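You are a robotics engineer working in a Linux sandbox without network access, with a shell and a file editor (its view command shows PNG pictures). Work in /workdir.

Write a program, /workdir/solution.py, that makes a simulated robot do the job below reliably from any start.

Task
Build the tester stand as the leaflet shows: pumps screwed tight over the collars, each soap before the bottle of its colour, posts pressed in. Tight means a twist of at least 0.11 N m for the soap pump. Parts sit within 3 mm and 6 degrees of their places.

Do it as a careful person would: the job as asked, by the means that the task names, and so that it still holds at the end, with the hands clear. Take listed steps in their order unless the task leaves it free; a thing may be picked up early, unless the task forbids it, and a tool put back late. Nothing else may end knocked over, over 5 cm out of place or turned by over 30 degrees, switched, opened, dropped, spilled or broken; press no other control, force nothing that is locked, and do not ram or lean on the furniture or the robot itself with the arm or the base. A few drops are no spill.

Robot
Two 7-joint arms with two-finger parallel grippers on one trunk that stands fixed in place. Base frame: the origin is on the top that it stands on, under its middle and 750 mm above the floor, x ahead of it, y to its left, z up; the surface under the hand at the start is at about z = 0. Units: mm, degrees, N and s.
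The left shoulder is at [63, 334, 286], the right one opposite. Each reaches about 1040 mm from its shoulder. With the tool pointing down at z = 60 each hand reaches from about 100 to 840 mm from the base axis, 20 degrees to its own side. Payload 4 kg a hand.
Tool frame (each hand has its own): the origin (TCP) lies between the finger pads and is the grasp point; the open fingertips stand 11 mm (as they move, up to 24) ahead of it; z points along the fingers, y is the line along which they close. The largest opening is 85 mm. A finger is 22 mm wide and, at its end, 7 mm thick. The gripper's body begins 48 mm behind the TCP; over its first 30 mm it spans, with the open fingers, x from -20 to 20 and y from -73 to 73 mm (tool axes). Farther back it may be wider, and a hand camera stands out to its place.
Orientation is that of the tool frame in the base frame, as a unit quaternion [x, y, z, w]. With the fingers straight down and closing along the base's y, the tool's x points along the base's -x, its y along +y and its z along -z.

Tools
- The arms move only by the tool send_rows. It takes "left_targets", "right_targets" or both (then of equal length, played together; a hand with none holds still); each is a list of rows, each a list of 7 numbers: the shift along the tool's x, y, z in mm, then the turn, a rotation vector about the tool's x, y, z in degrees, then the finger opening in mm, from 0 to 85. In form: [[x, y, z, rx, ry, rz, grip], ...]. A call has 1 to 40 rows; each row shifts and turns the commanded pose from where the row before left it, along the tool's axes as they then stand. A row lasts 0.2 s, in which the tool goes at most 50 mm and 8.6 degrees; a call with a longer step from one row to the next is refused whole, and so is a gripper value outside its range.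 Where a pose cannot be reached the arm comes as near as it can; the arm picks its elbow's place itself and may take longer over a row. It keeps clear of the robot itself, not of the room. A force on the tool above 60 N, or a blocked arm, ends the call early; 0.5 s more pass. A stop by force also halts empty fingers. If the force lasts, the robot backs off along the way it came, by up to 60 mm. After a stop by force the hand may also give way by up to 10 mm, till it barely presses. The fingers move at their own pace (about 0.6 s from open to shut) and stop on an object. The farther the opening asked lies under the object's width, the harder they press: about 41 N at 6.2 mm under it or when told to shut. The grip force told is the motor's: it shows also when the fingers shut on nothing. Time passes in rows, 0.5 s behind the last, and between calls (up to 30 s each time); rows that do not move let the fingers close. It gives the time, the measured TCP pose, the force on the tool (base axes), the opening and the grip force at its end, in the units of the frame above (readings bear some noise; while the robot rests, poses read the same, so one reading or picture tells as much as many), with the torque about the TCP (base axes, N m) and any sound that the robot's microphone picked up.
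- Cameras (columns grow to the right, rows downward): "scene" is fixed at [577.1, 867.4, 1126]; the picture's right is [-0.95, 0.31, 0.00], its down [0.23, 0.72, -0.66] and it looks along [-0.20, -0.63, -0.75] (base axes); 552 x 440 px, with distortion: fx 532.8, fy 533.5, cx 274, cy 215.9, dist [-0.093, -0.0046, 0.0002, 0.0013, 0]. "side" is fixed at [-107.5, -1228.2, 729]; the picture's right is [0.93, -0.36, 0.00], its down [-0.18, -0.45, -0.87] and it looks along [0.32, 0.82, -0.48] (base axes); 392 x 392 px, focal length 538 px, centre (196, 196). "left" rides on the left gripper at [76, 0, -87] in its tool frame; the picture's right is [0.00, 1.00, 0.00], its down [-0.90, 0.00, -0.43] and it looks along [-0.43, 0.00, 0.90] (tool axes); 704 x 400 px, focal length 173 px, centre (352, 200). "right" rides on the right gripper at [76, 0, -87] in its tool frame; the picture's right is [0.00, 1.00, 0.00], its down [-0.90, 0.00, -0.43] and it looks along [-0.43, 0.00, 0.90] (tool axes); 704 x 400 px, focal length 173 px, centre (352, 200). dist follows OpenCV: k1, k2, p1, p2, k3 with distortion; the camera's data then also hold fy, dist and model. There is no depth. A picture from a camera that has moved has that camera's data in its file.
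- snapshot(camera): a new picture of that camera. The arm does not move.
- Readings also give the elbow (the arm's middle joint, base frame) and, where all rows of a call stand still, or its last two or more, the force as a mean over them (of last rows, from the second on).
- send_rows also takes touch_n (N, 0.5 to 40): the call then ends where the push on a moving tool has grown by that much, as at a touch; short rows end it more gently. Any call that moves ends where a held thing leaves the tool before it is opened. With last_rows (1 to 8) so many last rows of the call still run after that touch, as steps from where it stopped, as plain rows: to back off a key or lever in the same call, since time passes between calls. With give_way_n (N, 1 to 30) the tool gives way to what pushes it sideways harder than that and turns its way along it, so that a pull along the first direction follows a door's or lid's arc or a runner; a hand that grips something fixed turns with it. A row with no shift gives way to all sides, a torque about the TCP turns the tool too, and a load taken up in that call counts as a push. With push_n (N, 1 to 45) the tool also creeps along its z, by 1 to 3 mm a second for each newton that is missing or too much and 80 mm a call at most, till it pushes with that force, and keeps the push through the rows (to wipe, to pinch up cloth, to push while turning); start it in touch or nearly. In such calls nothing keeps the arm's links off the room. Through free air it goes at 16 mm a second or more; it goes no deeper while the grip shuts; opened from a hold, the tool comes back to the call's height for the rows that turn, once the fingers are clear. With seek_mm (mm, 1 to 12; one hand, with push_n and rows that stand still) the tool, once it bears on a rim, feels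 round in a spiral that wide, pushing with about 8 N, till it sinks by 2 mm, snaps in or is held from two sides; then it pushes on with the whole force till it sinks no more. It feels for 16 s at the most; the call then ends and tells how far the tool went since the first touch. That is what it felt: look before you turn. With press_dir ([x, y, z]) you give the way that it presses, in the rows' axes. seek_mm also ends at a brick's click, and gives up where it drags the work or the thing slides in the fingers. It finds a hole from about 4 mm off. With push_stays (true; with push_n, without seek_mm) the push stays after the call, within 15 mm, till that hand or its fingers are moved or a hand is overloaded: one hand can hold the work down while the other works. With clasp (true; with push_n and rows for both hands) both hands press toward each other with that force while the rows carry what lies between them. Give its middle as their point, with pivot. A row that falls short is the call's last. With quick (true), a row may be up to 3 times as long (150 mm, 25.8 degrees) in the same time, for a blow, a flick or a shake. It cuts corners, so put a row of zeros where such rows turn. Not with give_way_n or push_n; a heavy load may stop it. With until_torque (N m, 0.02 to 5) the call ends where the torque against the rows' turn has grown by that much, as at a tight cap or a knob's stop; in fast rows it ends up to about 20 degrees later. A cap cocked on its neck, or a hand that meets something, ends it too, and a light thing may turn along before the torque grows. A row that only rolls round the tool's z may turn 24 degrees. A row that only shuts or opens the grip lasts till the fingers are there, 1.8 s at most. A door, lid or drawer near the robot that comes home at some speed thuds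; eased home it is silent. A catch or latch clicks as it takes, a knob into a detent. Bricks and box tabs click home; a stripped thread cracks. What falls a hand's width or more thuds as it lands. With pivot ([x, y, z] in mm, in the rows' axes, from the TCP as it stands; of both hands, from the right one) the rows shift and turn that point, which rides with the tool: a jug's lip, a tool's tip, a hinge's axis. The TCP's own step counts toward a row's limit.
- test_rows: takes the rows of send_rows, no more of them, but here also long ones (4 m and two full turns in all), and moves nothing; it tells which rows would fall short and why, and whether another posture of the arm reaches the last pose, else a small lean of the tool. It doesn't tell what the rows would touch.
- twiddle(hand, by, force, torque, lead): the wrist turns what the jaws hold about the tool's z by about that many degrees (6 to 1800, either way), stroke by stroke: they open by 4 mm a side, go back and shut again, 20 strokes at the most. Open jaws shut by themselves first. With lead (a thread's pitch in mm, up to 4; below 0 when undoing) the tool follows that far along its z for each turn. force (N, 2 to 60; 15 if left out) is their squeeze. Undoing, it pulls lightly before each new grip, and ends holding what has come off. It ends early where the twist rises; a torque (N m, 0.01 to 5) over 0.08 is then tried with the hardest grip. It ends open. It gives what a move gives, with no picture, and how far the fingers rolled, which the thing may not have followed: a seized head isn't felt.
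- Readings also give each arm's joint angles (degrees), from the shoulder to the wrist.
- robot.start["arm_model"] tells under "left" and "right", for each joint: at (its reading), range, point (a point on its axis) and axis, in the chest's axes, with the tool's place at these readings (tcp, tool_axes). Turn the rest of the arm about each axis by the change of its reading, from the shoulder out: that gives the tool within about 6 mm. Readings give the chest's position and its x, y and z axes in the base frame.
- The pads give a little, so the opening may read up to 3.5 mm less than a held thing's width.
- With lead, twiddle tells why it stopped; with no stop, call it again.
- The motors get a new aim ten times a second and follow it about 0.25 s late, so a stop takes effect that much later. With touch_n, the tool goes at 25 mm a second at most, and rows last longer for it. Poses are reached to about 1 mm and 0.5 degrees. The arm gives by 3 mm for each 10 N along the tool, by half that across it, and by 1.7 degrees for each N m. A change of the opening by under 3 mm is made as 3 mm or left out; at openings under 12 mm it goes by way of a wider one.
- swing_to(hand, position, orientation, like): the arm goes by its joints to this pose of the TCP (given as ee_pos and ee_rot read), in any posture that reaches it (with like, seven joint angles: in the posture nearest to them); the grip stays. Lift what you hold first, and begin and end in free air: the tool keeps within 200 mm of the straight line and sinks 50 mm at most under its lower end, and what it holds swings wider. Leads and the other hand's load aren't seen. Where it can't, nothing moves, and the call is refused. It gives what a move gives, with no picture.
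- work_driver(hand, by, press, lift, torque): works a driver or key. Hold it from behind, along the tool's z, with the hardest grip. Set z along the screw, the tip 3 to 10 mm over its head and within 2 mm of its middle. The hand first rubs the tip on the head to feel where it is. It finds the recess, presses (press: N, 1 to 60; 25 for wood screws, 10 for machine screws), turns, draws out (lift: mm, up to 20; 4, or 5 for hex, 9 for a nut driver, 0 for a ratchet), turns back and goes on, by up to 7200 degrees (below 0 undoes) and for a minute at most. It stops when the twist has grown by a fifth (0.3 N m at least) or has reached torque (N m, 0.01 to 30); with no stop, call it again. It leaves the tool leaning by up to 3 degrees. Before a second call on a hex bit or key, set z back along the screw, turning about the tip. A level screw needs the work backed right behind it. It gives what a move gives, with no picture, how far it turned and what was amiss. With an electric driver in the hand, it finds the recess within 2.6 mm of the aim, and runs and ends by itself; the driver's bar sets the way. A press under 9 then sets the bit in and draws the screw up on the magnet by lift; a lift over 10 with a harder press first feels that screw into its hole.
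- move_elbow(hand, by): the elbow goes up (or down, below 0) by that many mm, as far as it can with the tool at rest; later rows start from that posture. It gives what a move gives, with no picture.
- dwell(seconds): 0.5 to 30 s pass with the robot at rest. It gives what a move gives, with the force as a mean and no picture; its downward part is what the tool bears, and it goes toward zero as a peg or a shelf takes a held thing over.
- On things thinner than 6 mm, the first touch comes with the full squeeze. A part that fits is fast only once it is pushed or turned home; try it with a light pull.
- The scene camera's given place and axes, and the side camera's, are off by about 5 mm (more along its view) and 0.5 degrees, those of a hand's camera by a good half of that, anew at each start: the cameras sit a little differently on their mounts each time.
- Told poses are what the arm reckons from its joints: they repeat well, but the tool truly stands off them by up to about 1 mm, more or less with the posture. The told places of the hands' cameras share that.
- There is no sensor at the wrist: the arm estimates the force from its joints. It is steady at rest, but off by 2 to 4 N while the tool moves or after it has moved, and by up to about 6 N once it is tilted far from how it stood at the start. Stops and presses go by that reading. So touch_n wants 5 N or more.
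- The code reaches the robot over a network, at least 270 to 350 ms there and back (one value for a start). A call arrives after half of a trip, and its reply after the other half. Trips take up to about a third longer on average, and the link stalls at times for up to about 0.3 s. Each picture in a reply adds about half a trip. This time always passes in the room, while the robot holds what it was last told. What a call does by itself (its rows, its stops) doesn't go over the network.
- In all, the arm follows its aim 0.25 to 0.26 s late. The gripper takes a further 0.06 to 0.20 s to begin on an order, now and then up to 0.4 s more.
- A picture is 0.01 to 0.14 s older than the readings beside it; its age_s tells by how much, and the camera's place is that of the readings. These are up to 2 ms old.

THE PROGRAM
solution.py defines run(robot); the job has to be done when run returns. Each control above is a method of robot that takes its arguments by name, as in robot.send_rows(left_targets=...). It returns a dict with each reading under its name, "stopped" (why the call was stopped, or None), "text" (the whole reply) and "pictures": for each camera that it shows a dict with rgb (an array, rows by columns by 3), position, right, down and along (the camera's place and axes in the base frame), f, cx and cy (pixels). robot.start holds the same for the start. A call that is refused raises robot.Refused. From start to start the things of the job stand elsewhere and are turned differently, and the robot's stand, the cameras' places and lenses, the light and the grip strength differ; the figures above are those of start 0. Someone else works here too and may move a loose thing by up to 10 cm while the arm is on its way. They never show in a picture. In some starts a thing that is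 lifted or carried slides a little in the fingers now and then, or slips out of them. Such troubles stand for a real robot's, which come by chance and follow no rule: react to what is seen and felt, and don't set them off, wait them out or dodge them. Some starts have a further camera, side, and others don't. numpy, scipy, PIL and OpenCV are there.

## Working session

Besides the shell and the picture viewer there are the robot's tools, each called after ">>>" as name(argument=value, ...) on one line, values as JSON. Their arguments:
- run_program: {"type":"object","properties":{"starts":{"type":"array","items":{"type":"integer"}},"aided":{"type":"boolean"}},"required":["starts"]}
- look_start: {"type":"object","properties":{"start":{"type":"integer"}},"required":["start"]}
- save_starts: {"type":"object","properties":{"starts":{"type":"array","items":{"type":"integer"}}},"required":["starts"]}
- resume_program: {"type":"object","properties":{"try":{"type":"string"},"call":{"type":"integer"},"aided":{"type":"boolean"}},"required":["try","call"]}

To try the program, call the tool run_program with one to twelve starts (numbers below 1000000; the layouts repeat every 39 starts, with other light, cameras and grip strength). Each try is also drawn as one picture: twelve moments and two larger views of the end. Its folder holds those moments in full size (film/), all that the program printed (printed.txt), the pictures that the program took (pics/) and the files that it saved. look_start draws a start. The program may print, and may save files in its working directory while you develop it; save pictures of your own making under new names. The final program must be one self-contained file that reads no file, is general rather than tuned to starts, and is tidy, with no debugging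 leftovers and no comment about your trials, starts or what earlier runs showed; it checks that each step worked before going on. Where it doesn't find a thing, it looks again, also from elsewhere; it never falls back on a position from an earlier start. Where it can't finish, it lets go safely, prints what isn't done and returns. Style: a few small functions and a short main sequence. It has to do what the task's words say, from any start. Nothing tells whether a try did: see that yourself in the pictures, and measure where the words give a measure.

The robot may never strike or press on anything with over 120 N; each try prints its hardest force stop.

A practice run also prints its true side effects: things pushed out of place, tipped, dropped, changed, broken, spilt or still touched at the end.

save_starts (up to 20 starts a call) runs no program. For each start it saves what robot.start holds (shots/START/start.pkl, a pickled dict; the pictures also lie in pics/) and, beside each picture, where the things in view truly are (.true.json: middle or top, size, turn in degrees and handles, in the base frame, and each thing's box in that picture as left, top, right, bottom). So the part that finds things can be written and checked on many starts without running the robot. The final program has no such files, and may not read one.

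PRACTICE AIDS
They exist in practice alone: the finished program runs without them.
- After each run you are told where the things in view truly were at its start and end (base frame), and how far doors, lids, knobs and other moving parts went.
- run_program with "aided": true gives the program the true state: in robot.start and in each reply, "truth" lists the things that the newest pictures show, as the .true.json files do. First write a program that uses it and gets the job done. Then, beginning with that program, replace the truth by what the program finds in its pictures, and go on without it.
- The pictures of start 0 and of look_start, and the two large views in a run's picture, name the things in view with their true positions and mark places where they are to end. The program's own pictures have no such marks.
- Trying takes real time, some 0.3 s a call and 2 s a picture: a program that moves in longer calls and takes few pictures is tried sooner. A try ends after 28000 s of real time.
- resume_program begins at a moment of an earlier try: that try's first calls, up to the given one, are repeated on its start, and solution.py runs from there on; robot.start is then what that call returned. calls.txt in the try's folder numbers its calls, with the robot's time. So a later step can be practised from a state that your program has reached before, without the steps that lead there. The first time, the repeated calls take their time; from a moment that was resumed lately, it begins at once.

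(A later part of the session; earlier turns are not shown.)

```bash
cd /workdir && cat src/h_job.py; cat dev/dbg.py
```

```text
# ---------------------------------------------------------------- picking and placing

DEPTHS = {"bottle": 24, "collar": 22, "pump": 77, "dish": 8, "soap": 13, "holder": 24, "post": 26, "sign": 14}
PUSHES = {"post": 28, "pump": 0, "sign": 8}


def track(world, view, host):
    """Follows the base with all that is placed on it, and the part that takes the next one."""
    base, before = world.base, world.base.T
    if not find(world, base, [view], world.area(base.centre, 150)):
        base.T = before
    for thing in world.things:
        if thing.placed:
            thing.T = base.T @ inv(before) @ thing.T
    if host:
        refine(host, world.covers([view], host), [0.5, 0.5, 0, 0, 0, 0], (3, 2, 2))


def hover(world, thing, choose):
    """Brings a hand just over the thing, looking on the way down; gives the plan that choose makes for it."""
    views, plan = [], choose()
    for rise in (130, 50, 50, 50, 50, 50):
        if plan.cost == np.inf:
            break
        plan.arm.opening, before = 85.0, thing.centre
        travel(world, plan.arm, plan.pick, plan.pick[2, 3] + rise)
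        view = plan.arm.look()
        if not find(world, thing, [view], world.area(before, 150)):
            raise Trouble(f"the {thing} is not where it was")
        views = views + [view] if norm(thing.centre - before) < 10 else [view]
        thing.T = judge(thing, thing.T, world.covers(views, thing))[1]
        plan = choose()
        note("plan", thing, thing.T, plan.cost, plan.arm and plan.arm.hand, plan.pick, plan.put, plan.width)
        if len(views) > 1 and plan.cost < np.inf and plan.arm is view.arm:
            if norm((plan.pick - view.tool)[:2, 3]) < 15 and norm((plan.pick - view.tool)[:3, :3]) < 0.4:
                return plan
    raise Trouble(f"no hand gets at the {thing}")


def squared(kind, hold, share=1):
    """How a thing sits in the hand once the pads have centred it, with this share of its turn about its axis."""
    upright = pose(hold[:3, 3] * [1, 0, 1], 0, heading(hold[[2, 0], 2]))
    spin = share * spin_of(inv(upright) @ hold)
    return upright @ pose(yaw=90 * round(spin / 90) if kind in PERIODS else spin)


def descend(arm, T, step, touch):
    """Lines the tool up over the pose and lowers it there, or till it touches; tells how far it stayed short."""
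    above = shifted(T, UP * (arm.T[2, 3] - T[2, 3]))
    arm.follow(line(arm.T, above, 10, 4) + line(above, T, step), touch_n=touch)
    return arm.T[2, 3] - T[2, 3]


def take(world, thing, choose):
    """Grasps the thing and lifts it clear."""
    plan = hover(world, thing, choose)
    arm = plan.arm
    arm.grip(openings(thing.kind, plan.width)[0])
    if descend(arm, plan.pick, 5, 8) > 2.5:
        raise Trouble(f"the fingers met something on their way to the {thing}")
    arm.grip(0)
    if not max(plan.width - 4, 1.5) < arm.width < plan.width + 2.5:
        raise Trouble(f"the fingers did not get hold of the {thing}")
    arm.held, arm.hold = thing, squared(thing.kind, inv(arm.T) @ thing.T)
    rise = 100 if thing.kind == "post" else 45
    if arm.follow(line(arm.T, shifted(arm.T, 10 * UP), 3) + [shifted(arm.T, 10 * k * UP) for k in range(2, rise // 10 + 2)]):
        raise Trouble(f"the {thing} does not come up")
    if thing.kind == "pump":
        check_hold(world, arm, arm.look())
    return plan


def check_hold(world, arm, view):
    """Sees how the held thing sits in the fingers."""
    thing, covers = arm.held, world.covers([view], arm.held)
    pads = arm.T @ pose([0, 0, fingertip(arm.width) - 6])
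    match = refine(thing, covers, [3, 0.7, 3, 1, 5, 1], (10, 6, 4, 2, 2), pads)
    hold = inv(arm.T) @ thing.T
    slid = norm(apply(hold, thing.skin) - apply(arm.hold, thing.skin), axis=1).max()
    change = inv(pads) @ thing.T @ inv(arm.hold) @ inv(arm.T) @ pads
    note("hold", thing, match, "slid", slid, change[:3, 3], Rotation.from_matrix(change[:3, :3]).as_rotvec(degrees=True))
    if thing.kind == "pump" or slid > 3:
        arm.hold = hold
    thing.T = arm.T @ arm.hold


def aim(arm, goal, near):
    """The tool's pose next to near that has the held thing at the goal."""
    spin, period = spin_of(inv(goal) @ near @ arm.hold), PERIODS.get(arm.held.kind)
    return goal @ pose(yaw=period * round(spin / period) if period else spin) @ inv(arm.hold)


def press(arm, force, **options):
    """Pushes straight down."""
    arm.follow([arm.T] * 5, push_n=force, press_dir=(-arm.T[2, :3]).tolist(), **options)


def insert(world, arm, near, step):
    """Lowers the held thing into the step's place and pushes it home."""
    kind = arm.held.kind
    travel(world, arm, near, near[2, 3] + DEPTHS[kind] + 30)
    for attempt in range(4):
        for rise in ((8,) if attempt else (None, 8)):
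            if rise:
                above = shifted(aim(arm, step.goal(), near), UP * (DEPTHS[kind] + rise))
                arm.move(shifted(arm.T, UP * max(above[2, 3] - arm.T[2, 3], 0)), 5) if attempt else None
                descend(arm, above, 5, 8)
            view = arm.look()
            track(world, view, step.host)
            check_hold(world, arm, view)
        T = aim(arm, step.goal(), near)
        descend(arm, shifted(T, -3 * UP), 3, 6)
        if PUSHES.get(kind, 10):
            press(arm, PUSHES.get(kind, 10))
        note("short", arm.T[2, 3] - T[2, 3], (arm.T - T)[:2, 3])
        if arm.T[2, 3] - T[2, 3] < (7 if kind == "pump" else 2.5):
            return
    raise Trouble(f"the {arm.held} does not go into its place")


def release(arm, rise=60):
    """Opens the fingers and lifts them off."""
    arm.grip(openings(arm.held.kind, round(arm.width))[1] if arm.held else max(arm.opening, arm.told("width") + 8))
    arm.follow(line(arm.T, shifted(arm.T, rise * UP), 12))


def lay_down(world, arm, goals):
    """Leaves the held thing at the easiest of these goals."""
    thing = arm.held
    poses = np.array([turned(thing.kind, T) for T in goals])
    tools = poses @ inv(squared(thing.kind, arm.hold, 0))
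    cost = strain(arm, world.relief(arm, [thing]), tools, hand_skin(round(arm.width) + 8, round(arm.width)))
    if cost.min() == np.inf:
        raise Trouble(f"there is no room for the {thing}")
    best = np.unravel_index(cost.argmin(), cost.shape)
    travel(world, arm, tools[best], tools[best][2, 3] + 40)
    check_hold(world, arm, arm.look())
    descend(arm, shifted(aim(arm, poses[best], tools[best]), -8 * UP), 4, 6)
    release(arm)
    find(world, thing, [arm.look()], world.area(thing.centre, 100))


def set_aside(world, thing, goal):
    plan = take(world, thing, lambda: relay_plan(world, thing, goal))
    lay_down(world, plan.arm, [plan.goal])


def misplacement(thing, goal):
    """By how many mm and degrees a thing is off its goal."""
    error = inv(goal) @ thing.T
    spin = abs(wrap(spin_of(error), PERIODS.get(thing.kind, 1e-6)))
    return norm(apply(error, thing.middle * UP) - thing.middle * UP), max(lean_of(error), spin)


def sits(world, thing, goal, views):
    """Tells whether the views show the thing at its goal."""
    covers = world.covers(views, thing)
    match = refine(thing, covers, [2, 2, 2, 3, 3, 3], (6, 4, 2, 2))
    merit = match * contrast(thing, thing.T[None], covers)[0]
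    shift, turn = misplacement(thing, goal)
    note("sits", thing, match, merit, shift, turn, (inv(goal) @ thing.T)[:3, 3])
    if merit < 0.4 * LEAST_MERIT[thing.kind] or shift > 5 or turn > 6:
        return False
    thing.T = goal
    return True


# ---------------------------------------------------------------- screwing a pump on

THREAD, PITCH, TWIST = 727.0, 3.0, 0.18


def sight_pump(world, arm, pump, bottle):
    """Looks at the pump on its bottle; tells where the nozzle points, in the base's frame."""
    view = arm.look()
    track(world, view, bottle)
    covers, height = world.covers([view], pump), pump.T[2, 3] - bottle.T[2, 3]
    poses = np.array([bottle.T @ pose(height * UP, yaw) for yaw in range(0, 360, 6)])
    nozzle = support(apply(poses, pump.solids[3].skin(1.5, 3)), "white", covers).mean(1)
    pump.T = poses[gaussian_filter1d(nozzle, 1.5, mode="wrap").argmax()]
    match = refine(pump, covers, [1, 1, 0, 0, 0, 5], (4, 3, 2, 2), pose(pump.T[:3, 3]))
    note("pump", match, nozzle.max(), np.median(nozzle), inv(bottle.T) @ pump.T, "nozzle", spin_of(inv(world.base.T) @ pump.T))
    if match < 0.3:
        raise Trouble("the pump is not on its bottle")
    return spin_of(inv(world.base.T) @ pump.T)


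def stroke_plan(world, pump, by):
    """The arm and grasp for the longest stroke toward this turn of the pump, and how long it is."""
    best, steps = [], np.sign(by) * np.arange(0, 181, 10)
    for arm in world.arms:
        relief = world.relief(arm, [pump])
        for yaw in np.add.outer([0, 180], [0, -15, 15, -30, 30]).ravel():
            poses = np.array([pump.T @ tool((4.5 + fingertip(28.7)) * UP, yaw + step) for step in steps])
            cost = strain(arm, relief, poses, hand_skin(46, 28.7))
            spin = arm.posture(poses)[0][:, 6]
            free = np.cumprod((cost < np.inf) & (np.abs(spin - spin[0]) < 200)).sum()
            length = min(10 * (free - 1), abs(by))
            best.append((cost[0] - length / 30 + abs(wrap(yaw, 180)) / 60 + 2 * (arm is not world.active), arm, poses[0], length))
    cost, arm, T, length = min(best, key=lambda option: option[0])
    if cost == np.inf or length <= 0:
        raise Trouble("no hand can turn the pump")
    return arm, T, np.sign(by) * length


def grasp_cap(world, pump, bottle, wanted):
    """Puts open fingers round the pump's cap for a stroke; wanted gives the turn that is due for a nozzle heading."""
    arm, T, by = stroke_plan(world, pump, wanted(spin_of(inv(world.base.T) @ pump.T)))
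    for _ in range(3):
        arm.opening = 60.0
        travel(world, arm, T, T[2, 3] + 50)
        seen = arm
        arm, T, by = stroke_plan(world, pump, wanted(sight_pump(world, arm, pump, bottle)))
        if arm is seen and norm((T - arm.T)[:3, :3]) < 0.6:
            break
    else:
        raise Trouble("no hand gets at the pump's cap")
    arm.grip(44)
    if descend(arm, T, 5, 8) > 2.5:
        raise Trouble("the fingers met something on their way to the pump's cap")
    return arm, by


def point_nozzle(world, pump, bottle):
    """Turns the loose pump so that its nozzle will face the front once the thread has run out."""
    def wanted(nozzle):
        return wrap(THREAD - 90 - nozzle)

    for _ in range(3):
        arm, by = grasp_cap(world, pump, bottle, wanted)
        arm.grip(0)
        if not 25 < arm.width < 31:
            raise Trouble("the fingers did not get hold of the pump's cap")
        arm.held, arm.hold, start = pump, inv(arm.T) @ pump.T, arm.T
        lifted = shifted(start, 9 * UP)
        arm.follow(line(start, lifted, 3) + [lifted @ pose(yaw=-turn) for turn in np.linspace(0, by, 25)])
        descend(arm, shifted(arm.T, -18 * UP), 2, 6)
        note("set", inv(world.base.T) @ pump.T)
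        release(arm, 50)
        if abs(wanted(spin_of(inv(world.base.T) @ pump.T))) < 4:
            return


def screw(world, pump, bottle):
    """Screws the pump down, stroke by stroke, till the wrist feels it tight."""
    point_nozzle(world, pump, bottle)
    turned_so_far = 0
    for _ in range(12):
        arm, by = grasp_cap(world, pump, bottle, lambda nozzle: -180)
        start = arm.T
        stopped = arm.call("twiddle", hand=arm.hand, by=float(-by), force=15, torque=TWIST, lead=PITCH)
        rolled = abs(arm.reading["fingers rolled"])
        pump.T = pump.T @ pose(-UP * min(PITCH * rolled / 360, pump.T[2, 3] - 92), -rolled)
        turned_so_far += rolled
        note("stroke", by, rolled, turned_so_far, stopped)
        arm.opening = float(arm.told("width"))
        arm.follow(line(arm.T, shifted(arm.T, 50 * UP), 12))
        if stopped and "torque" in stopped:
            sight_pump(world, arm, pump, bottle)
            return
    raise Trouble("the pump does not get tight")


# ---------------------------------------------------------------- the job

class Step:
    """A part's place in the frame of the base; needs are the steps whose parts carry it."""

    def __init__(self, base, kind, position, colour=None, needs=()):
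        self.base, self.kind, self.place, self.colour, self.needs = base, kind, pose(position), colour, needs
        self.thing = None

    def __repr__(self):
        return f"{self.colour or ''} {self.kind} at {self.place[:2, 3].astype(int).tolist()}".strip()

    def takes(self, thing):
        return not self.thing and thing.kind == self.kind and self.colour in (None, thing.colour)

    @property
    def host(self):
        """The part on whose axis this one sits, if there is one."""
        return self.needs[0].thing if self.needs and self.kind != "sign" else None

    def goal(self):
        T = self.base.T @ self.place
        return shifted(T, (self.host.T - T)[:3, 3] * [1, 1, 0]) if self.host else T


def leaflet_steps(base):
    """The steps in the leaflet's order. Seen from the front, the base's x points to the right and its y to the back."""
    lanes = (-106, -34, 38)
    bottles = [Step(base, "bottle", [x, 19, 12], colour) for x, colour in zip(lanes, SCENTS)]
    collars = [Step(base, "collar", [x, 19, 82], None, [bottle]) for x, bottle in zip(lanes, bottles)]
    pumps = [Step(base, "pump", [x, 19, 98.5], None, needs) for x, *needs in zip(lanes, bottles, collars)]
    dishes = [Step(base, "dish", [x, -62.6, 12]) for x in lanes]
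    soaps = [Step(base, "soap", [x, -62.6, 17], colour, [dish]) for x, colour, dish in zip(lanes, SCENTS, dishes)]
    posts = [Step(base, "post", [x, 79, 10]) for x in (-100, 100)]
    holder, sign = Step(base, "holder", [112, 19, 12]), Step(base, "sign", [0, 79, 136], None, posts)
    return [*bottles, *collars, *pumps, *dishes, *soaps, holder, *posts, sign]


def obstacle(world, thing, goal, stuck):
    """A loose thing that leans on this one or, if that is stuck, keeps the hand off it."""
    near = sorted((other for other in world.loose() if other.T is not None and other is not thing),
                  key=lambda other: thing.distance(apply(other.T, other.skin)).min())[:3]
    for count, other in enumerate(near, 1):
        if other.kind == "pump" != thing.kind and thing.distance(apply(other.T, other.skin)).min() < 4:
            return other
        if stuck and min(best_plan(world, thing, [goal], 0, near[:count]).cost, relay_plan(world, thing, goal, near[:count]).cost) < np.inf:
            return other
    return None


def in_stock(world, step):
    """The loose parts for the step whose places are known; where there is none, one is searched for."""
    parts = [thing for thing in world.loose() if step.takes(thing)]
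    if all(thing.T is None for thing in parts):
        search(world, [max(parts, key=lambda thing: thing.last is not None)])
    return [thing for thing in parts if thing.T is not None]


def advance(world, steps, step):
    """Makes one move toward the step: its part goes into its place, or else something is first set aside."""
    goal = step.goal()
    costs = {thing: best_plan(world, thing, [goal]).cost for thing in in_stock(world, step)}
    thing = min(costs, key=costs.get)
    detour = relay_plan(world, thing, goal).cost if costs[thing] > 5 else np.inf
    note("STEP", step, thing.T, np.array(list(costs.values())), detour)
    other = obstacle(world, thing, goal, min(costs[thing], detour) == np.inf)
    if other:
        return set_aside(world, other, next(later for later in steps if later.takes(other)).goal())
    if detour < costs[thing]:
        return set_aside(world, thing, goal)
    plan = take(world, thing, lambda: best_plan(world, thing, [goal]))
    insert(world, plan.arm, plan.put, step)
    release(plan.arm)
    if thing.kind == "pump":
        thing.T = step.goal() @ pose(3 * UP, spin_of(inv(step.goal()) @ thing.T))
        screw(world, thing, step.host)
    else:
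        view = plan.arm.look()
        track(world, view, step.host)
        if not sits(world, thing, step.goal(), [view]):
            raise Trouble(f"the {thing} does not sit right")
    thing.placed, step.thing = True, thing


def recover(world):
    """Frees the working hand after trouble; what it still holds goes onto the table."""
    arm = world.active
    arm.mishaps.append(arm.T)
    try:
        if arm.held:
            arm.move(shifted(arm.T, UP * np.clip(260 - arm.T[2, 3], 0, DEPTHS[arm.held.kind] + 20)), 8)
            lay_down(world, arm, free_poses(world, arm.held))
    except Trouble as trouble:
        print(trouble)
        if arm.held:
            descend(arm, shifted(arm.T, -UP * arm.T[2, 3]), 5, 6)
    release(arm, np.clip(260 - arm.T[2, 3], 0, 60))


def build(world, steps):
    for step in steps:
        for _ in range(6):
            if step.thing or not all(need.thing for need in step.needs) or not in_stock(world, step):
                break
            try:
                advance(world, steps, step)
            except Trouble as trouble:
                print(f"{step}: {trouble}")
                note("TROUBLE", step, trouble)
                recover(world)


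def run(robot):
    world = World(robot)
    steps = leaflet_steps(world.base)
    wake(world)
    search(world, [world.base] + world.loose())
    _pickle.dump(state(), open("world.pkl", "wb"))
    build(world, steps)
    travel(world, world.active, world.active.rest)
    print("not done:", [step for step in steps if not step.thing], CLOCK, _time.process_time())


np.set_printoptions(precision=1, suppress=True, linewidth=200)
import time as _time, pickle as _pickle
LOG = open("log.txt", "w")
def brief(x):
    if isinstance(x, np.ndarray) and x.shape == (4, 4):
        return f"[{x[0,3]:.1f} {x[1,3]:.1f} {x[2,3]:.1f} yaw {spin_of(x) if x[2,2]>0.5 else heading(x[:,0] if x[2,2]<-.5 else x[:,2]):.1f} lean {min(lean_of(x),180-lean_of(x)) if abs(x[2,2])>.5 else lean_of(x):.1f}]"
    if isinstance(x, (float, np.floating)):
        return f"{x:.2f}"
    return x
CLOCK = {"t": 0, "n": 0, "pics": 0}
def note(*a):
    print(f"#{CLOCK['n']} t{CLOCK['t']:.0f} c{_time.process_time():.0f}", *map(brief, a), flush=True, file=LOG)
def state():
    w = WORLD[0]
    return dict(n=CLOCK["n"], table=w.table, active=w.active and w.active.hand,
                things=[(t.kind, t.T, t.colour, t.placed) for t in w.things],
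                arms=[dict(T=a.T, lens=a.lens, rest=a.rest, white=a.white, opening=a.opening, width=float(a.told("width")), hold=a.hold, held=w.things.index(a.held) if a.held else None) for a in w.arms])
_call, _look = Arm.call, Arm.look
def _logged(self, control, **k):
    try:
        return _call(self, control, **k)
    finally:
        r = self.reading
        CLOCK["n"] += 1; CLOCK["t"] = r["time_s"]
        extra = [l for l in r["text"].splitlines() if not l.startswith(("left_", "right_", "time_s", "chest", "left j", "right j"))]
        opts = {a: b for a, b in k.items() if "targets" not in a and a not in ("hand", "like", "position", "orientation")}
        q = self.told('joint angles')
        print(f"  {CLOCK['n']} {self.hand[0]} {control[:5]} {opts or ''} {brief(self.T)} w{self.told('width')} F{self.told('wrist_force')} q3 {q[2]:.0f} q7 {q[6]:.0f}", " | ".join(extra)[:260], flush=True, file=LOG)
def _looked(self):
    view = _look(self)
    CLOCK["n"] += 1; CLOCK["pics"] += 1
    print(f"  {CLOCK['n']} {self.hand[0]} look", file=LOG, flush=True)
    with open("trace.pkl", "ab") as f:
        _pickle.dump(dict(state(), hand=self.hand), f)
    return view
Arm.call, Arm.look = _logged, _looked
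WORLD = []
_init = World.__init__
def _winit(self, robot):
    WORLD[:] = [self]; _init(self, robot)
World.__init__ = _winit
```

```bash
cd /workdir && cat dev/lib.py dev/v.py dev/lg.sh dev/fake.py dev/u3.py dev/u4.py dev/u5.py; ls runs; ls runs/023_start0 | head -20; ls runs/023_start0/pics | wc -l
```

```text
import sys,pickle,time,os; sys.path.insert(0,'/workdir/dev')
from common import *
for f in sorted(glob.glob('/workdir/src/*.py')): exec(compile(open(f).read(),f,'exec'))
np.set_printoptions(precision=1,suppress=True,linewidth=170)
exec(open('/workdir/dev/dbg.py').read().split('def brief')[1].split('CLOCK')[0].join(['def brief','']))
def note(*a): print('  .',*map(brief,a))
class Stub:
    def __init__(s,start): s.start=pickle.load(open(f'/workdir/shots/{start%39}/start.pkl','rb'))
def trace(run):
    out=[]
    with open(f'/workdir/runs/{run}/trace.pkl','rb') as f:
        while True:
            try: out.append(dict(pickle.load(f),k=len(out)))
            except EOFError: return out
def world_of(run,st=None,robot=None):
    st=st or pickle.load(open(f'/workdir/runs/{run}/world.pkl','rb'))
    w=World(robot or Stub(int(run.split('start')[1]))); w.table=st['table']
    for t,(k,T,c,p) in zip(w.things,st['things']): t.T,t.placed=T,p
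    for a,d in zip(w.arms,st['arms']):
        a.lens,a.rest,a.white=d['lens'],d['rest'],d['white']
        if robot is None: a.T,a.opening,a.hold=d['T'],d['opening'],d['hold']; a.held=w.things[d['held']] if d['held'] is not None else None
    if robot is None: w.active=next((a for a in w.arms if a.hand==st['active']),None)
    return w
def view_of(run,st,w):
    i=HANDS.index(st['hand']); c=load(run,sorted((os.path.basename(f)[:-4] for f in glob.glob(f'/workdir/runs/{run}/pics/*.png') if '/000_' not in f),key=lambda n:int(n.split('_')[0]))[st['k']])[0]; a=w.arms[i]
    v=View(c,table_colour(c['rgb'],a.white)); v.arm,v.tool,v.T,v.name=a,st['arms'][i]['T'],v.told@a.lens,str(st['n']); v.mask_hand(round(st['arms'][i]['width']))
    return v
def at(run,n):
    st=next(s for s in trace(run) if s['n']>=n); w=world_of(run,st); return w,view_of(run,st,w)
def wire(v,bodies,S=3,crop=420,centre=None,gamma=.7):
    im=cv2.resize(v.rgb,None,fx=S,fy=S,interpolation=cv2.INTER_CUBIC); im=(255*(im/255.)**gamma).astype('u1')
    for P in bodies:
        uv,d=v.project(P)
        if d.min()<10: continue
        cv2.polylines(im,[cv2.convexHull(np.int32((uv+.5)*S*8-4))],True,(255,0,255),1,shift=3)
    c=v.project(np.array(centre,float))[0]*S; h=crop//2; x,y=int(np.clip(c[0],h,im.shape[1]-h)),int(np.clip(c[1],h,im.shape[0]-h)); im=im[y-h:y+h,x-h:x+h].copy()
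    cv2.putText(im,getattr(v,'name',''),(2,12),0,.45,(255,0,0),1); return im
def bodies(ts): return [apply(u.T,s.corners) for u in ts if u.T is not None for s in u.solids]
# v.py run n,n,n [kind] [S] [crop] [cols]: pictures with the believed poses (as they were before that picture was used)
exec(open('/workdir/dev/lib.py').read())
a=sys.argv; run=a[1]; kinds=a[3].split(',') if len(a)>3 else ['held']; S=float(a[4]) if len(a)>4 else 3; crop=int(a[5]) if len(a)>5 else 380; cols=int(a[6]) if len(a)>6 else 4
ims=[]
for n in map(int,a[2].split(',')):
    w,v=at(run,n); arm=v.arm
    ts=[t for t in w.things if t.kind in kinds or 'held' in kinds and t is arm.held]
    c=arm.held.centre if arm.held and arm.held.kind not in('post','sign') else apply(v.tool,np.array([0,0,70.]))
    ims.append(wire(v,bodies(ts),S=S,crop=crop,centre=c))
tile(ims,cols,'/workdir/view/a.png')
#!/bin/bash
# lg.sh run from to : log lines between call numbers
awk -v a=$2 -v b=$3 '{n=$1; sub("#","",n); if (n+0>=a && n+0<=b) print}' runs/$1/log.txt | sed -e 's/the force on the tool changed by as much as was asked[^|]*/TOUCH/' -e "s/'press_dir': \[[^]]*\]//" -e 's/ lean 0\.[0-9]\]/]/g' -e "s/{'touch_n': \([0-9]*\)}/T\1/" -e 's/send_ *//' -e 's/ c[0-9]* / /' | cut -c1-${4:-170}
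# kinematic dry run of the job on a surveyed world: no pictures, no contact
exec(open('/workdir/dev/lib.py').read())
class Refused(Exception): pass
class Fake(Stub):
    Refused=Refused
    def __init__(s,n):
        super().__init__(n); s.T={}; s.w={h:85. for h in HANDS}; s.t=0; s.turned=0; s.calls=0
    def reply(s,**k):
        r=dict(stopped=None,time_s=s.t); s.calls+=1
        for a in s.world.arms:
            h=a.hand; T=s.T[h]; r[h+'_ee_pos']=T[:3,3]; r[h+'_ee_rot']=Rotation.from_matrix(T[:3,:3]).as_quat(); r[h+'_width']=s.w[h]; r[h+'_elbow']=a.posture(T)[1]
        r.update(k); return r
    def send_rows(s,left_targets=None,right_targets=None,touch_n=None,**k):
        h='left' if left_targets else 'right'; arm=s.world.arms[HANDS.index(h)]
        for row in left_targets or right_targets:
            assert norm(row[:3])<=50 and norm(row[3:6])<=8.6 and 0<=row[6]<=85,row
            s.T[h]=s.T[h]@twist(row[:6]); s.t+=max(.2,norm(row[:3])/25 if touch_n else 0)
            if arm.ease(s.T[h])<-5: print('   out of reach',arm.posture(s.T[h])[0])
        s.w[h]=row[6] or s.grip; s.t+=.9
        return s.reply()
    def move_elbow(s,**k): return s.reply()
    def twiddle(s,hand,by,**k):
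        by=min(by,727-s.turned); s.turned+=by; s.T[hand]=s.T[hand]@pose(yaw=by); s.w[hand]=44.; s.t+=6; done=s.turned>=727
        if done: s.turned=0
        return s.reply(**{'fingers rolled':by,'stopped':'the twist at the wrist rose to the torque asked for' if done else None})
V=namedtuple('V','arm tool')
Arm.look=lambda a:V(a,a.T)
World.covers=lambda *a:{}
def find(world,thing,views,area): return thing.T is not None
def judge(thing,T,covers): return 1,T
def track(*a): pass
def check_hold(*a): pass
def search(*a): pass
def sits(world,thing,goal,views): thing.T=goal; return True
def sight_pump(world,arm,pump,bottle): robot.grip=28.7; return spin_of(inv(world.base.T)@pump.T)
_hover=hover
def hover(*a):
    plan=_hover(*a); robot.grip=plan.width; return plan
VERB=os.environ.get('V')
def note(*a):
    if a[0] in('TROUBLE','STEP') and (VERB or a[0]=='TROUBLE' or min(a[3])>3) or VERB and a[0] in VERB.split(','): print('  .',*map(brief,a))
_route=route
def route(arm,relief,start,goal,skin,floor):
    r=_route(arm,relief,start,goal,skin,floor)
    if r is None:
        print('   no route',arm.hand,brief(start),brief(goal),arm.posture(start)[0],arm.posture(goal)[0])
        pickle.dump((arm.hand,[(t.kind,t.T,t.colour,t.placed) for t in robot.world.things],start,goal,skin,floor),open('/workdir/dev/noroute.pkl','wb'))
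        if os.environ.get('STOP'): sys.exit()
    return r
def dry(run):
    global robot
    robot=Fake(int(run.split('start')[1])); w=world_of(run,robot=robot); robot.world=w; w.active=w.arms[0]
    for a in w.arms: robot.T[a.hand]=a.T=a.rest
    steps=leaflet_steps(w.base); t=time.process_time(); build(w,steps)
    print(run,'not done',[s for s in steps if not s.thing],'cpu',round(time.process_time()-t),'robot',round(robot.t),'calls',robot.calls,flush=True)
if __name__=='__main__':
    for run in sys.argv[1:]: dry(run)
exec(open('/workdir/dev/lib.py').read())
run=sys.argv[1]; first=None; prev=None
for st in trace(run):
    i=HANDS.index(st['hand']); d=st['arms'][i]
    if d['held'] is None: prev=None; continue
    if st['n']>600: break
    w=world_of(run,st); v=view_of(run,st,w); a=w.arms[i]; t=a.held
    if prev!=d['held']: hold=d['hold']; print()
    prev=d['held']; cov={v:v.cover([])}; out=''
    pads=pose(apply(a.T,np.array([0,0,fingertip(d['width'])-6])),heading(a.T[:,1])-90)
    for sig in ([.01,.01,.01,.01,.01,.01],[.3,.2,5,.2,.4,.2],[1,.3,5,.3,1.5,.3]):
        t.T=a.T@hold; m=refine(t,cov,sig,(8,5,3,2,2),pads); c=inv(pads)@t.T@inv(hold)@inv(a.T)@pads
        out+=f" | {m:.2f}"+(f" {c[:3,3]} {Rotation.from_matrix(c[:3,:3]).as_rotvec(degrees=True)[1]:.1f}" if sig[2]>1 else '')
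    print(st['n'],t.kind,out,end=' ;; ' if 0 else '\n')
exec(open('/workdir/dev/lib.py').read())
run='023_start0'; TR=trace(run); w0=world_of(run)
def V(n):
    st=next(s for s in TR if s['n']>=n); w=world_of(run,st); return view_of(run,st,w),w
sv=[view_of(run,s,w0) for s in TR[:10]]
ims=[]
for k,ns in ((None,(174,176)),(None,(248,250)),(None,(316,318))):
    vs=[V(n) for n in ns]; w=vs[0][1]
    t=min([t for t in w.things if t.kind=='pump' and t.T is not None and not t.placed],key=lambda t:norm(t.T[:2,3]-vs[1][0].tool[:2,3]))
    T0=t.T; note('survey',T0)
    hv=[v for v,_ in vs]
    for name,views in (('h1',hv[:1]),('h2',hv[1:]),('all',hv+sv)):
        cov=w.covers(views,t); t.T=T0
        if name=='all': cov={**nearest(w0.covers(sv,*[u for u in w0.things if u.kind=='pump']),t.centre,5),**w.covers(hv,t)}
        m=refine(t,cov,[4,4,4,5,5,6],(6,4,2,2,2)); note(name,t.T,m,'lowest',min(apply(t.T,s.corners)[:,2].min() for s in t.solids))
    v=hv[1]; P,N,F,W=find_edges(t,v,cov[v],3); r=((F-v.project(apply(t.T,P))[0])*N).sum(1)
    for lo,hi in ((-75,-70),(-68,-20),(-17,-1),(-.9,.9),(1,16),(16,18),(31,41)):
        s=(P[:,2]>=lo)&(P[:,2]<hi)&(W>.3); print('   ',lo,hi,s.sum(),np.round(np.mean(r[s]),2) if s.any() else '',end='')
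    print()
    ims.append(wire(v,bodies([t]),centre=t.centre,S=4,crop=440))
tile(ims,3,'view/a.png')
exec(open('/workdir/dev/lib.py').read())
run='023_start0'; out=[]
def seen_contrast(thing,covers):
    P=apply(thing.T,np.vstack([thing.inner,thing.outer]))[None]; (v,c),=covers.items()
    s=support(P,thing.colour,covers)[0]; uv,d=v.project(P); vis=((d>20)&(read(c,uv,cv2.INTER_NEAREST)<P[...,2]+1))[0]; n=len(thing.inner)
    return vis[:n].mean(), s[:n].sum()/max(vis[:n].sum(),1)-.8*s[n:].sum()/max(vis[n:].sum(),1)
for st in trace(run)[12:190:3]:
    w=world_of(run,st); v=view_of(run,st,w); b=w.base
    if norm(v.tool[:2,3]-b.T[:2,3])>200: continue
    cov=w.covers([v],b); T=b.T; r=[]
    for d in (0,25):
        b.T=T@pose([d,d*.7,0],d/5); m=refine(b,cov,[4,4,0,0,0,2],(8,5,3,2,2)); r.append((round(m,2),*np.round(seen_contrast(b,cov),2).tolist(),round(float(norm(b.T[:2,3]-T[:2,3])),1)))
    print(st['n'],r)
003_start0
004_start0
005_start4
006_start2
006_start4
007_start0
007_start1
007_start10
007_start11
007_start14
007_start18
007_start20
007_start22
007_start3
007_start37
007_start4
007_start6
008_start0
009_start0
010_start0
011_start0
012_start0
013_start0
014_start0
015_start0
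016_start0
017_start0
018_start0
019_start0
020_start4
020_start5
021_start4
021_start5
022_start4
023_start0
calls.txt
film
film.png
log.txt
pics
printed.txt
solution.py
trace.pkl
world.pkl
430
```

View /workdir/start0/pics/000_scene.png

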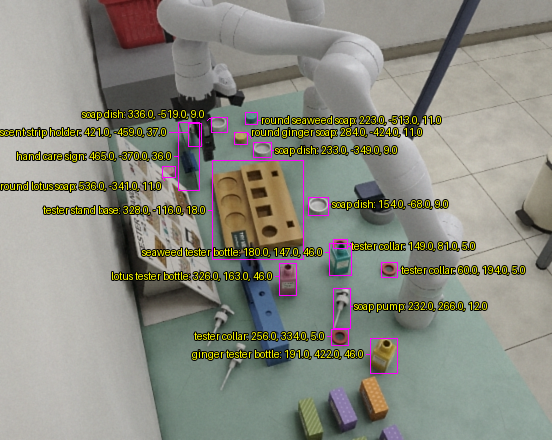

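```bash
cd /workdir && dev/lg.sh 023_start0 170 250 175 | head -120
```

```text
  170 l {'push_n': 10, } [321.6 -75.0 107.4 yaw 8.6 lean 37.4] w37.2 F[-0.1  0.1 10.3] q3 -15 q7 -45 
#170 t434 short 0.10 [ 0.9 -0.5]
  171 l [321.7 -74.9 107.4 yaw 8.6 lean 37.5] w44.4 F[ 0.1 -0.6  0.4] q3 -15 q7 -45 
  172 l [321.5 -74.2 163.3 yaw 8.6 lean 37.5] w44.4 F[ 0.  -0.1 -1.6] q3 -15 q7 -47 
  173 l look
#173 t438 find base 0.21 [327.6 -116.3 0.0 yaw 83.8] moved 0.62 5
#173 t438 sits collar 0.94 0.31 0.66 1.01 [-0.2 -0.5  0.2]
#173 t438 STEP pump at [-106, 19] [507.1 319.7 16.7 yaw -131.5 lean 77.9] [inf 5.2 3.8] inf
  174 l [498.0 309.7 167.2 yaw 48.3 lean 7.9] w85.2 F[-0.3  0.6  1.4] q3 11 q7 -55 
  175 l look
#175 t446 find pump 0.69 [506.7 319.8 16.2 yaw -132.4 lean 76.1] moved 0.61 1
#175 t446 plan pump [506.4 319.4 15.3 yaw -132.5 lean 74.8] 3.54 left [498.3 310.6 35.1 yaw 47.5 lean 4.8] [307.1 -206.6 115.3 yaw -126.1 lean 110.0] 28.70
  176 l [498.2 310.4 111.6 yaw 47.8 lean 5.1] w85.2 F[-1.   1.4  1. ] q3 9 q7 -51 
  177 l look
#177 t450 find pump 0.70 [506.2 318.6 13.3 yaw -132.0 lean 73.5] moved 2.19 1
#177 t450 plan pump [506.1 318.6 13.1 yaw -132.1 lean 73.8] 3.52 left [498.3 310.0 33.1 yaw 47.9 lean 3.8] [307.1 -206.6 115.3 yaw -126.1 lean 110.0] 28.70
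  178 l [498.4 310.1 112.1 yaw 47.8 lean 5.1] w38.4 F[-0.2  1.7  1.3] q3 9 q7 -51 
  179 l T8 [498.9 310.1 33.1 yaw 47.8 lean 3.9] w38.4 F[-2.8  2.7  1.8] q3 7 q7 -49 
  180 l [498.7 310.3 33.5 yaw 47.8 lean 3.9] w28.7 F[-2.9  2.6  1.1] q3 7 q7 -49 
  181 l [498.9 311.0 83.5 yaw 47.8 lean 3.9] w28.7 F[-0.6  0.3  1.5] q3 8 q7 -49 
  182 l look
#182 t460 hold pump 0.74 slid 2.94 [-1.1  0.2  0.3] [-0.  -1.5  0. ]
  183 l [306.6 -205.9 223.4 yaw -126.0 lean 110.0] w28.7 F[-0.3 -0.3  0.7] q3 -26 q7 -48 
  184 l look
#184 t467 find base 0.01 [220.4 -263.2 0.0 yaw -99.0] moved 182.21 3
#184 t467 hold pump 0.29 slid 7.36 [ 2.6  0.5 -2.3] [ 0.   2.8 -0.2]
  185 l T8 [305.2 -209.3 199.2 yaw -126.0 lean 108.5] w28.7 F[-1.5  1.6  1. ] q3 -27 q7 -44 
  186 l look
#186 t470 find base 0.03 [327.0 -116.2 0.0 yaw 84.2] moved 0.66 3
#186 t470 hold pump 0.29 slid 6.21 [-1.2 -0.2 -0.3] [ 0.1  4.2 -0.3]
  187 l T6 [307.3 -207.8 119.4 yaw -126.2 lean 104.0] w28.7 F[-1.4  1.4  0.8] q3 -27 q7 -33 stopped in row 32 (left hand): TOUCH
#187 t478 short 6.50 [1.7 0.4]
  188 l [307.2 -207.7 119.5 yaw -126.2 lean 104.5] w54.7 F[-1.7  1.3 -0.1] q3 -27 q7 -33 
  189 l [307.3 -207.4 179.4 yaw -126.2 lean 104.5] w54.7 F[-0.6 -0.1  0.9] q3 -28 q7 -38 
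  190 l move_ {'by': 24.63737520263419} [307.3 -207.5 179.9 yaw -126.2 lean 104.5] w54.7 F[-0.4 -0.6  0. ] q3 -11 q7 -34 
  191 l [296.9 -220.8 178.8 yaw -144.4] w60.9 F[-1.4  0.3  0.5] q3 -13 q7 72 
  192 l look
#192 t492 find base 0.54 [327.2 -116.9 0.0 yaw 83.9] moved 1.21 1
#192 t492 pump 0.42 0.99 0.51 [0.7 0.1 89.5 yaw 132.1] nozzle 132.15
  193 l [297.0 -220.6 179.2 yaw -144.4] w44.9 F[-1.3  0.3  0.4] q3 -13 q7 72 
  194 l T8 [298.0 -220.8 128.9 yaw -143.9] w44.9 F[-2.1  2.9  0. ] q3 -12 q7 71 
  195 l [297.9 -220.6 128.9 yaw -143.9] w28.7 F[-2.1  2.7  0. ] q3 -12 q7 71 
  196 l [297.5 -220.0 137.8 yaw 1.1] w28.4 F[-1.   0.   0.8] q3 22 q7 -57 
  197 l T6 [297.5 -220.8 123.9 yaw 1.1] w28.4 F[-0.6  2.   1.4] q3 21 q7 -57 stopped in row 11 (left hand): TOUCH
#197 t509 set [-106.6 17.9 96.5 yaw -82.8]
  198 l [297.5 -220.8 123.8 yaw 1.1] w54.4 F[-0.2  1.7  0.5] q3 21 q7 -57 
  199 l [297.3 -220.6 173.9 yaw 1.1] w54.1 F[-0.4  2.7  0.8] q3 22 q7 -58 
  200 l [298.2 -221.0 174.6 yaw 1.1] w60.0 F[0.2 3.  0.8] q3 22 q7 -58 
  201 l look
#201 t515 find base 0.59 [327.4 -116.8 0.0 yaw 83.9] moved 0.23 1
#201 t515 pump 0.36 0.99 0.56 [0.4 0.2 84.5 yaw 96.0] nozzle 96.02
  202 l [298.2 -221.0 174.7 yaw 1.1] w44.0 F[0.2 3.1 0.7] q3 22 q7 -58 
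  203 l T8 [297.3 -220.5 124.0 yaw -0.3] w44.0 F[-0.5  1.2  0. ] q3 20 q7 -56 
  204 l twidd {'by': 180.0, 'force': 15, 'torque': 0.18, 'lead': 3.0} [297.4 -219.5 123.4 yaw 179.9] w42.3 F[-1.5  1.7 -0.1] q3 -32 q7 97 fingers rolled: 180.0 | strokes: 2
#204 t530 stroke -180 180.00 180.00 None
  205 l [297.4 -219.2 174.5 yaw 179.9] w42.3 F[-0.1  1.  -0.2] q3 -33 q7 98 
  206 l [297.8 -221.2 171.7 yaw -0.2] w60.4 F[-2.   1.1  0.9] q3 7 q7 -63 
  207 l look
#207 t540 find base 0.59 [327.6 -116.5 0.0 yaw 83.8] moved 0.29 1
#207 t540 pump 0.66 0.99 0.41 [0.9 -1.1 83.0 yaw -78.1] nozzle -78.14
  208 l [297.8 -221.2 171.8 yaw -0.3] w44.4 F[-1.8  1.1  0.7] q3 7 q7 -63 
  209 l T8 [297.7 -220.2 122.8 yaw 5.7] w44.4 F[-1.  -0.3  0.4] q3 8 q7 -68 
  210 l twidd {'by': 180.0, 'force': 15, 'torque': 0.18, 'lead': 3.0} [297.8 -220.3 122.6 yaw -174.2] w42.3 F[-2.   1.8  1.1] q3 -34 q7 90 fingers rolled: 180.0 | strokes: 2
#210 t555 stroke -180 180.00 360.00 None
  211 l [297.0 -220.2 173.0 yaw -174.2] w42.3 F[-1.9  0.4 -0.2] q3 -36 q7 91 
  212 l move_ {'by': 22.714796857948727} [297.1 -220.1 172.2 yaw -174.2] w42.3 F[ 0.   0.9 -1. ] q3 -15 q7 100 
  213 l [299.2 -220.1 171.2 yaw 5.7] w60.4 F[0.5 0.6 0.3] q3 26 q7 -60 
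  214 l look
#214 t566 find base 0.55 [327.5 -116.7 0.0 yaw 83.8] moved 0.20 1
#214 t566 pump 0.84 0.99 0.46 [-0.0 1.4 81.5 yaw -77.9] nozzle -77.93
  215 l [299.3 -220.0 171.3 yaw 5.5] w44.4 F[0.6 0.5 0.1] q3 26 q7 -60 
  216 l T8 [296.1 -220.1 121.1 yaw 6.0] w44.4 F[-0.3  0.4 -0.4] q3 25 q7 -60 
  217 l twidd {'by': 180.0, 'force': 15, 'torque': 0.18, 'lead': 3.0} [297.5 -220.7 120.1 yaw -173.9] w42.3 F[ 0.7  1.8 -0.2] q3 -28 q7 92 fingers rolled: 180.0 | strokes: 2
#217 t581 stroke -180 180.00 540.00 None
  218 l [297.4 -220.9 170.8 yaw -174.0] w42.3 F[-1.1  1.8  0.6] q3 -29 q7 94 
  219 l [295.4 -220.1 169.1 yaw 6.0] w60.4 F[-1.5  1.2 -0.2] q3 12 q7 -68 
  220 l look
#220 t590 find base 0.55 [327.7 -116.6 0.0 yaw 83.9] moved 0.24 1
#220 t590 pump 0.78 0.99 0.47 [0.4 1.6 80.0 yaw -78.4] nozzle -78.38
  221 l [297.4 -219.6 170.0 yaw -24.4] w60.4 F[-1.   0.2 -1.2] q3 4 q7 -40 
  222 l look
#222 t593 find base 0.55 [328.0 -116.8 0.0 yaw 83.9] moved 0.42 1
#222 t593 pump 0.67 0.99 0.52 [0.3 0.9 80.0 yaw -102.3] nozzle -102.34
  223 l [296.6 -219.0 170.0 yaw -24.5] w44.4 F[-0.8 -0.2 -0.8] q3 4 q7 -40 
  224 l T8 [297.5 -220.1 120.1 yaw -18.5] w44.4 F[-2.4  1.5  1. ] q3 5 q7 -45 
  225 l twidd {'by': 180.0, 'force': 15, 'torque': 0.18, 'lead': 3.0} [297.6 -220.1 119.0 yaw 161.5] w42.3 F[-0.4  2.2 -0.9] q3 -39 q7 112 fingers rolled: 180.0 | strokes: 2
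#225 t608 stroke -180 180.00 720.00 None
  226 l [297.1 -219.8 168.8 yaw 161.5] w42.3 F[ 0.1 -0.9 -1.2] q3 -40 q7 113 
  227 l move_ {'by': 29.199785572674728} [297.2 -220.1 168.6 yaw 161.5] w42.3 F[-0.4 -0.2  0. ] q3 -16 q7 124 
  228 l [297.4 -220.5 170.8 yaw -18.4] w60.4 F[-1.1  1.3 -0.2] q3 25 q7 -36 
  229 l look
#229 t618 find base 0.53 [327.6 -116.6 0.0 yaw 83.9] moved 0.48 1
#229 t618 pump 0.79 0.99 0.50 [-0.2 1.8 80.0 yaw -102.2] nozzle -102.16
  230 l [297.4 -220.4 170.8 yaw -18.6] w44.4 F[-1.3  0.9 -0.3] q3 25 q7 -36 
  231 l T8 [296.1 -220.0 119.4 yaw -17.9] w44.4 F[-1.5  1.8  0.9] q3 26 q7 -35 
  232 l twidd {'by': 180.0, 'force': 15, 'torque': 0.18, 'lead': 3.0} [297.5 -219.4 118.6 yaw 162.1] w42.3 F[-1.9  0.   2.2] q3 -33 q7 114 fingers rolled: 180.0 | strokes: 2
#232 t634 stroke -180 180.00 900.00 None
  233 l [297.0 -219.4 168.5 yaw 161.9] w42.3 F[-0.5  2.5 -1.4] q3 -34 q7 115 
  234 l move_ {'by': 20.578045617454222} [297.2 -219.3 168.4 yaw 161.9] w42.3 F[-0.3  2.5  0.6] q3 -12 q7 126 
  235 l [295.7 -220.4 170.0 yaw -18.3] w60.4 F[-0.3 -0.1  1.2] q3 30 q7 -34 
  236 l look
#236 t644 find base 0.54 [327.9 -116.9 0.0 yaw 83.9] moved 0.39 1
#236 t644 pump 0.89 0.99 0.47 [0.5 0.3 80.0 yaw -96.2] nozzle -96.24
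  237 l [296.0 -220.4 170.1 yaw -18.3] w44.4 F[-0.2  0.   1.3] q3 30 q7 -34 
  238 l T8 [296.9 -218.7 119.2 yaw -12.4] w44.4 F[-2.   0.6  0.8] q3 29 q7 -38 
  239 l twidd {'by': 180.0, 'force': 15, 'torque': 0.18, 'lead': 3.0} [297.6 -220.0 118.1 yaw 167.4] w43.5 F[-0.7  0.5 -1.2] q3 -31 q7 110 fingers rolled: 180.0 | strokes: 2
#239 t660 stroke -180 180.00 1080.00 None
  240 l [297.5 -220.0 168.5 yaw 167.3] w43.5 F[-0.9  0.8 -0.1] q3 -32 q7 111 
  241 l [297.8 -220.2 169.7 yaw -12.1] w60.9 F[-0.9  2.4  0.5] q3 10 q7 -50 
  242 l look
#242 t668 find base 0.55 [327.5 -116.8 0.0 yaw 83.9] moved 0.33 1
#242 t668 pump 0.84 0.99 0.43 [-0.3 -0.1 80.0 yaw -78.0] nozzle -78.00
  243 l [297.4 -220.2 169.6 yaw -12.2] w43.5 F[-1.2  2.1  0.2] q3 10 q7 -50 
  244 l T8 [297.7 -220.2 119.7 yaw 6.0] w43.5 F[-1.1  2.1  0.5] q3 13 q7 -65 
  245 l twidd {'by': 180.0, 'force': 15, 'torque': 0.18, 'lead': 3.0} [297.3 -220.4 119.6 yaw -5.8] w42.3 F[-2.3  1.2  0.3] q3 10 q7 -55 fingers rolled: 2.0 | strokes: 2 | sto
#245 t687 stroke -180 2.00 1082.00 the twist at the wrist rose to the torque asked for
  246 l [297.7 -220.3 170.0 yaw -5.8] w42.3 F[-0.2  2.3 -0.8] q3 10 q7 -56 
  247 l look
#247 t689 find base 0.55 [327.8 -116.7 0.0 yaw 83.9] moved 0.25 1
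#247 t689 pump 0.98 0.99 0.40 [0.0 -0.4 80.0 yaw -89.7] nozzle -89.69
```

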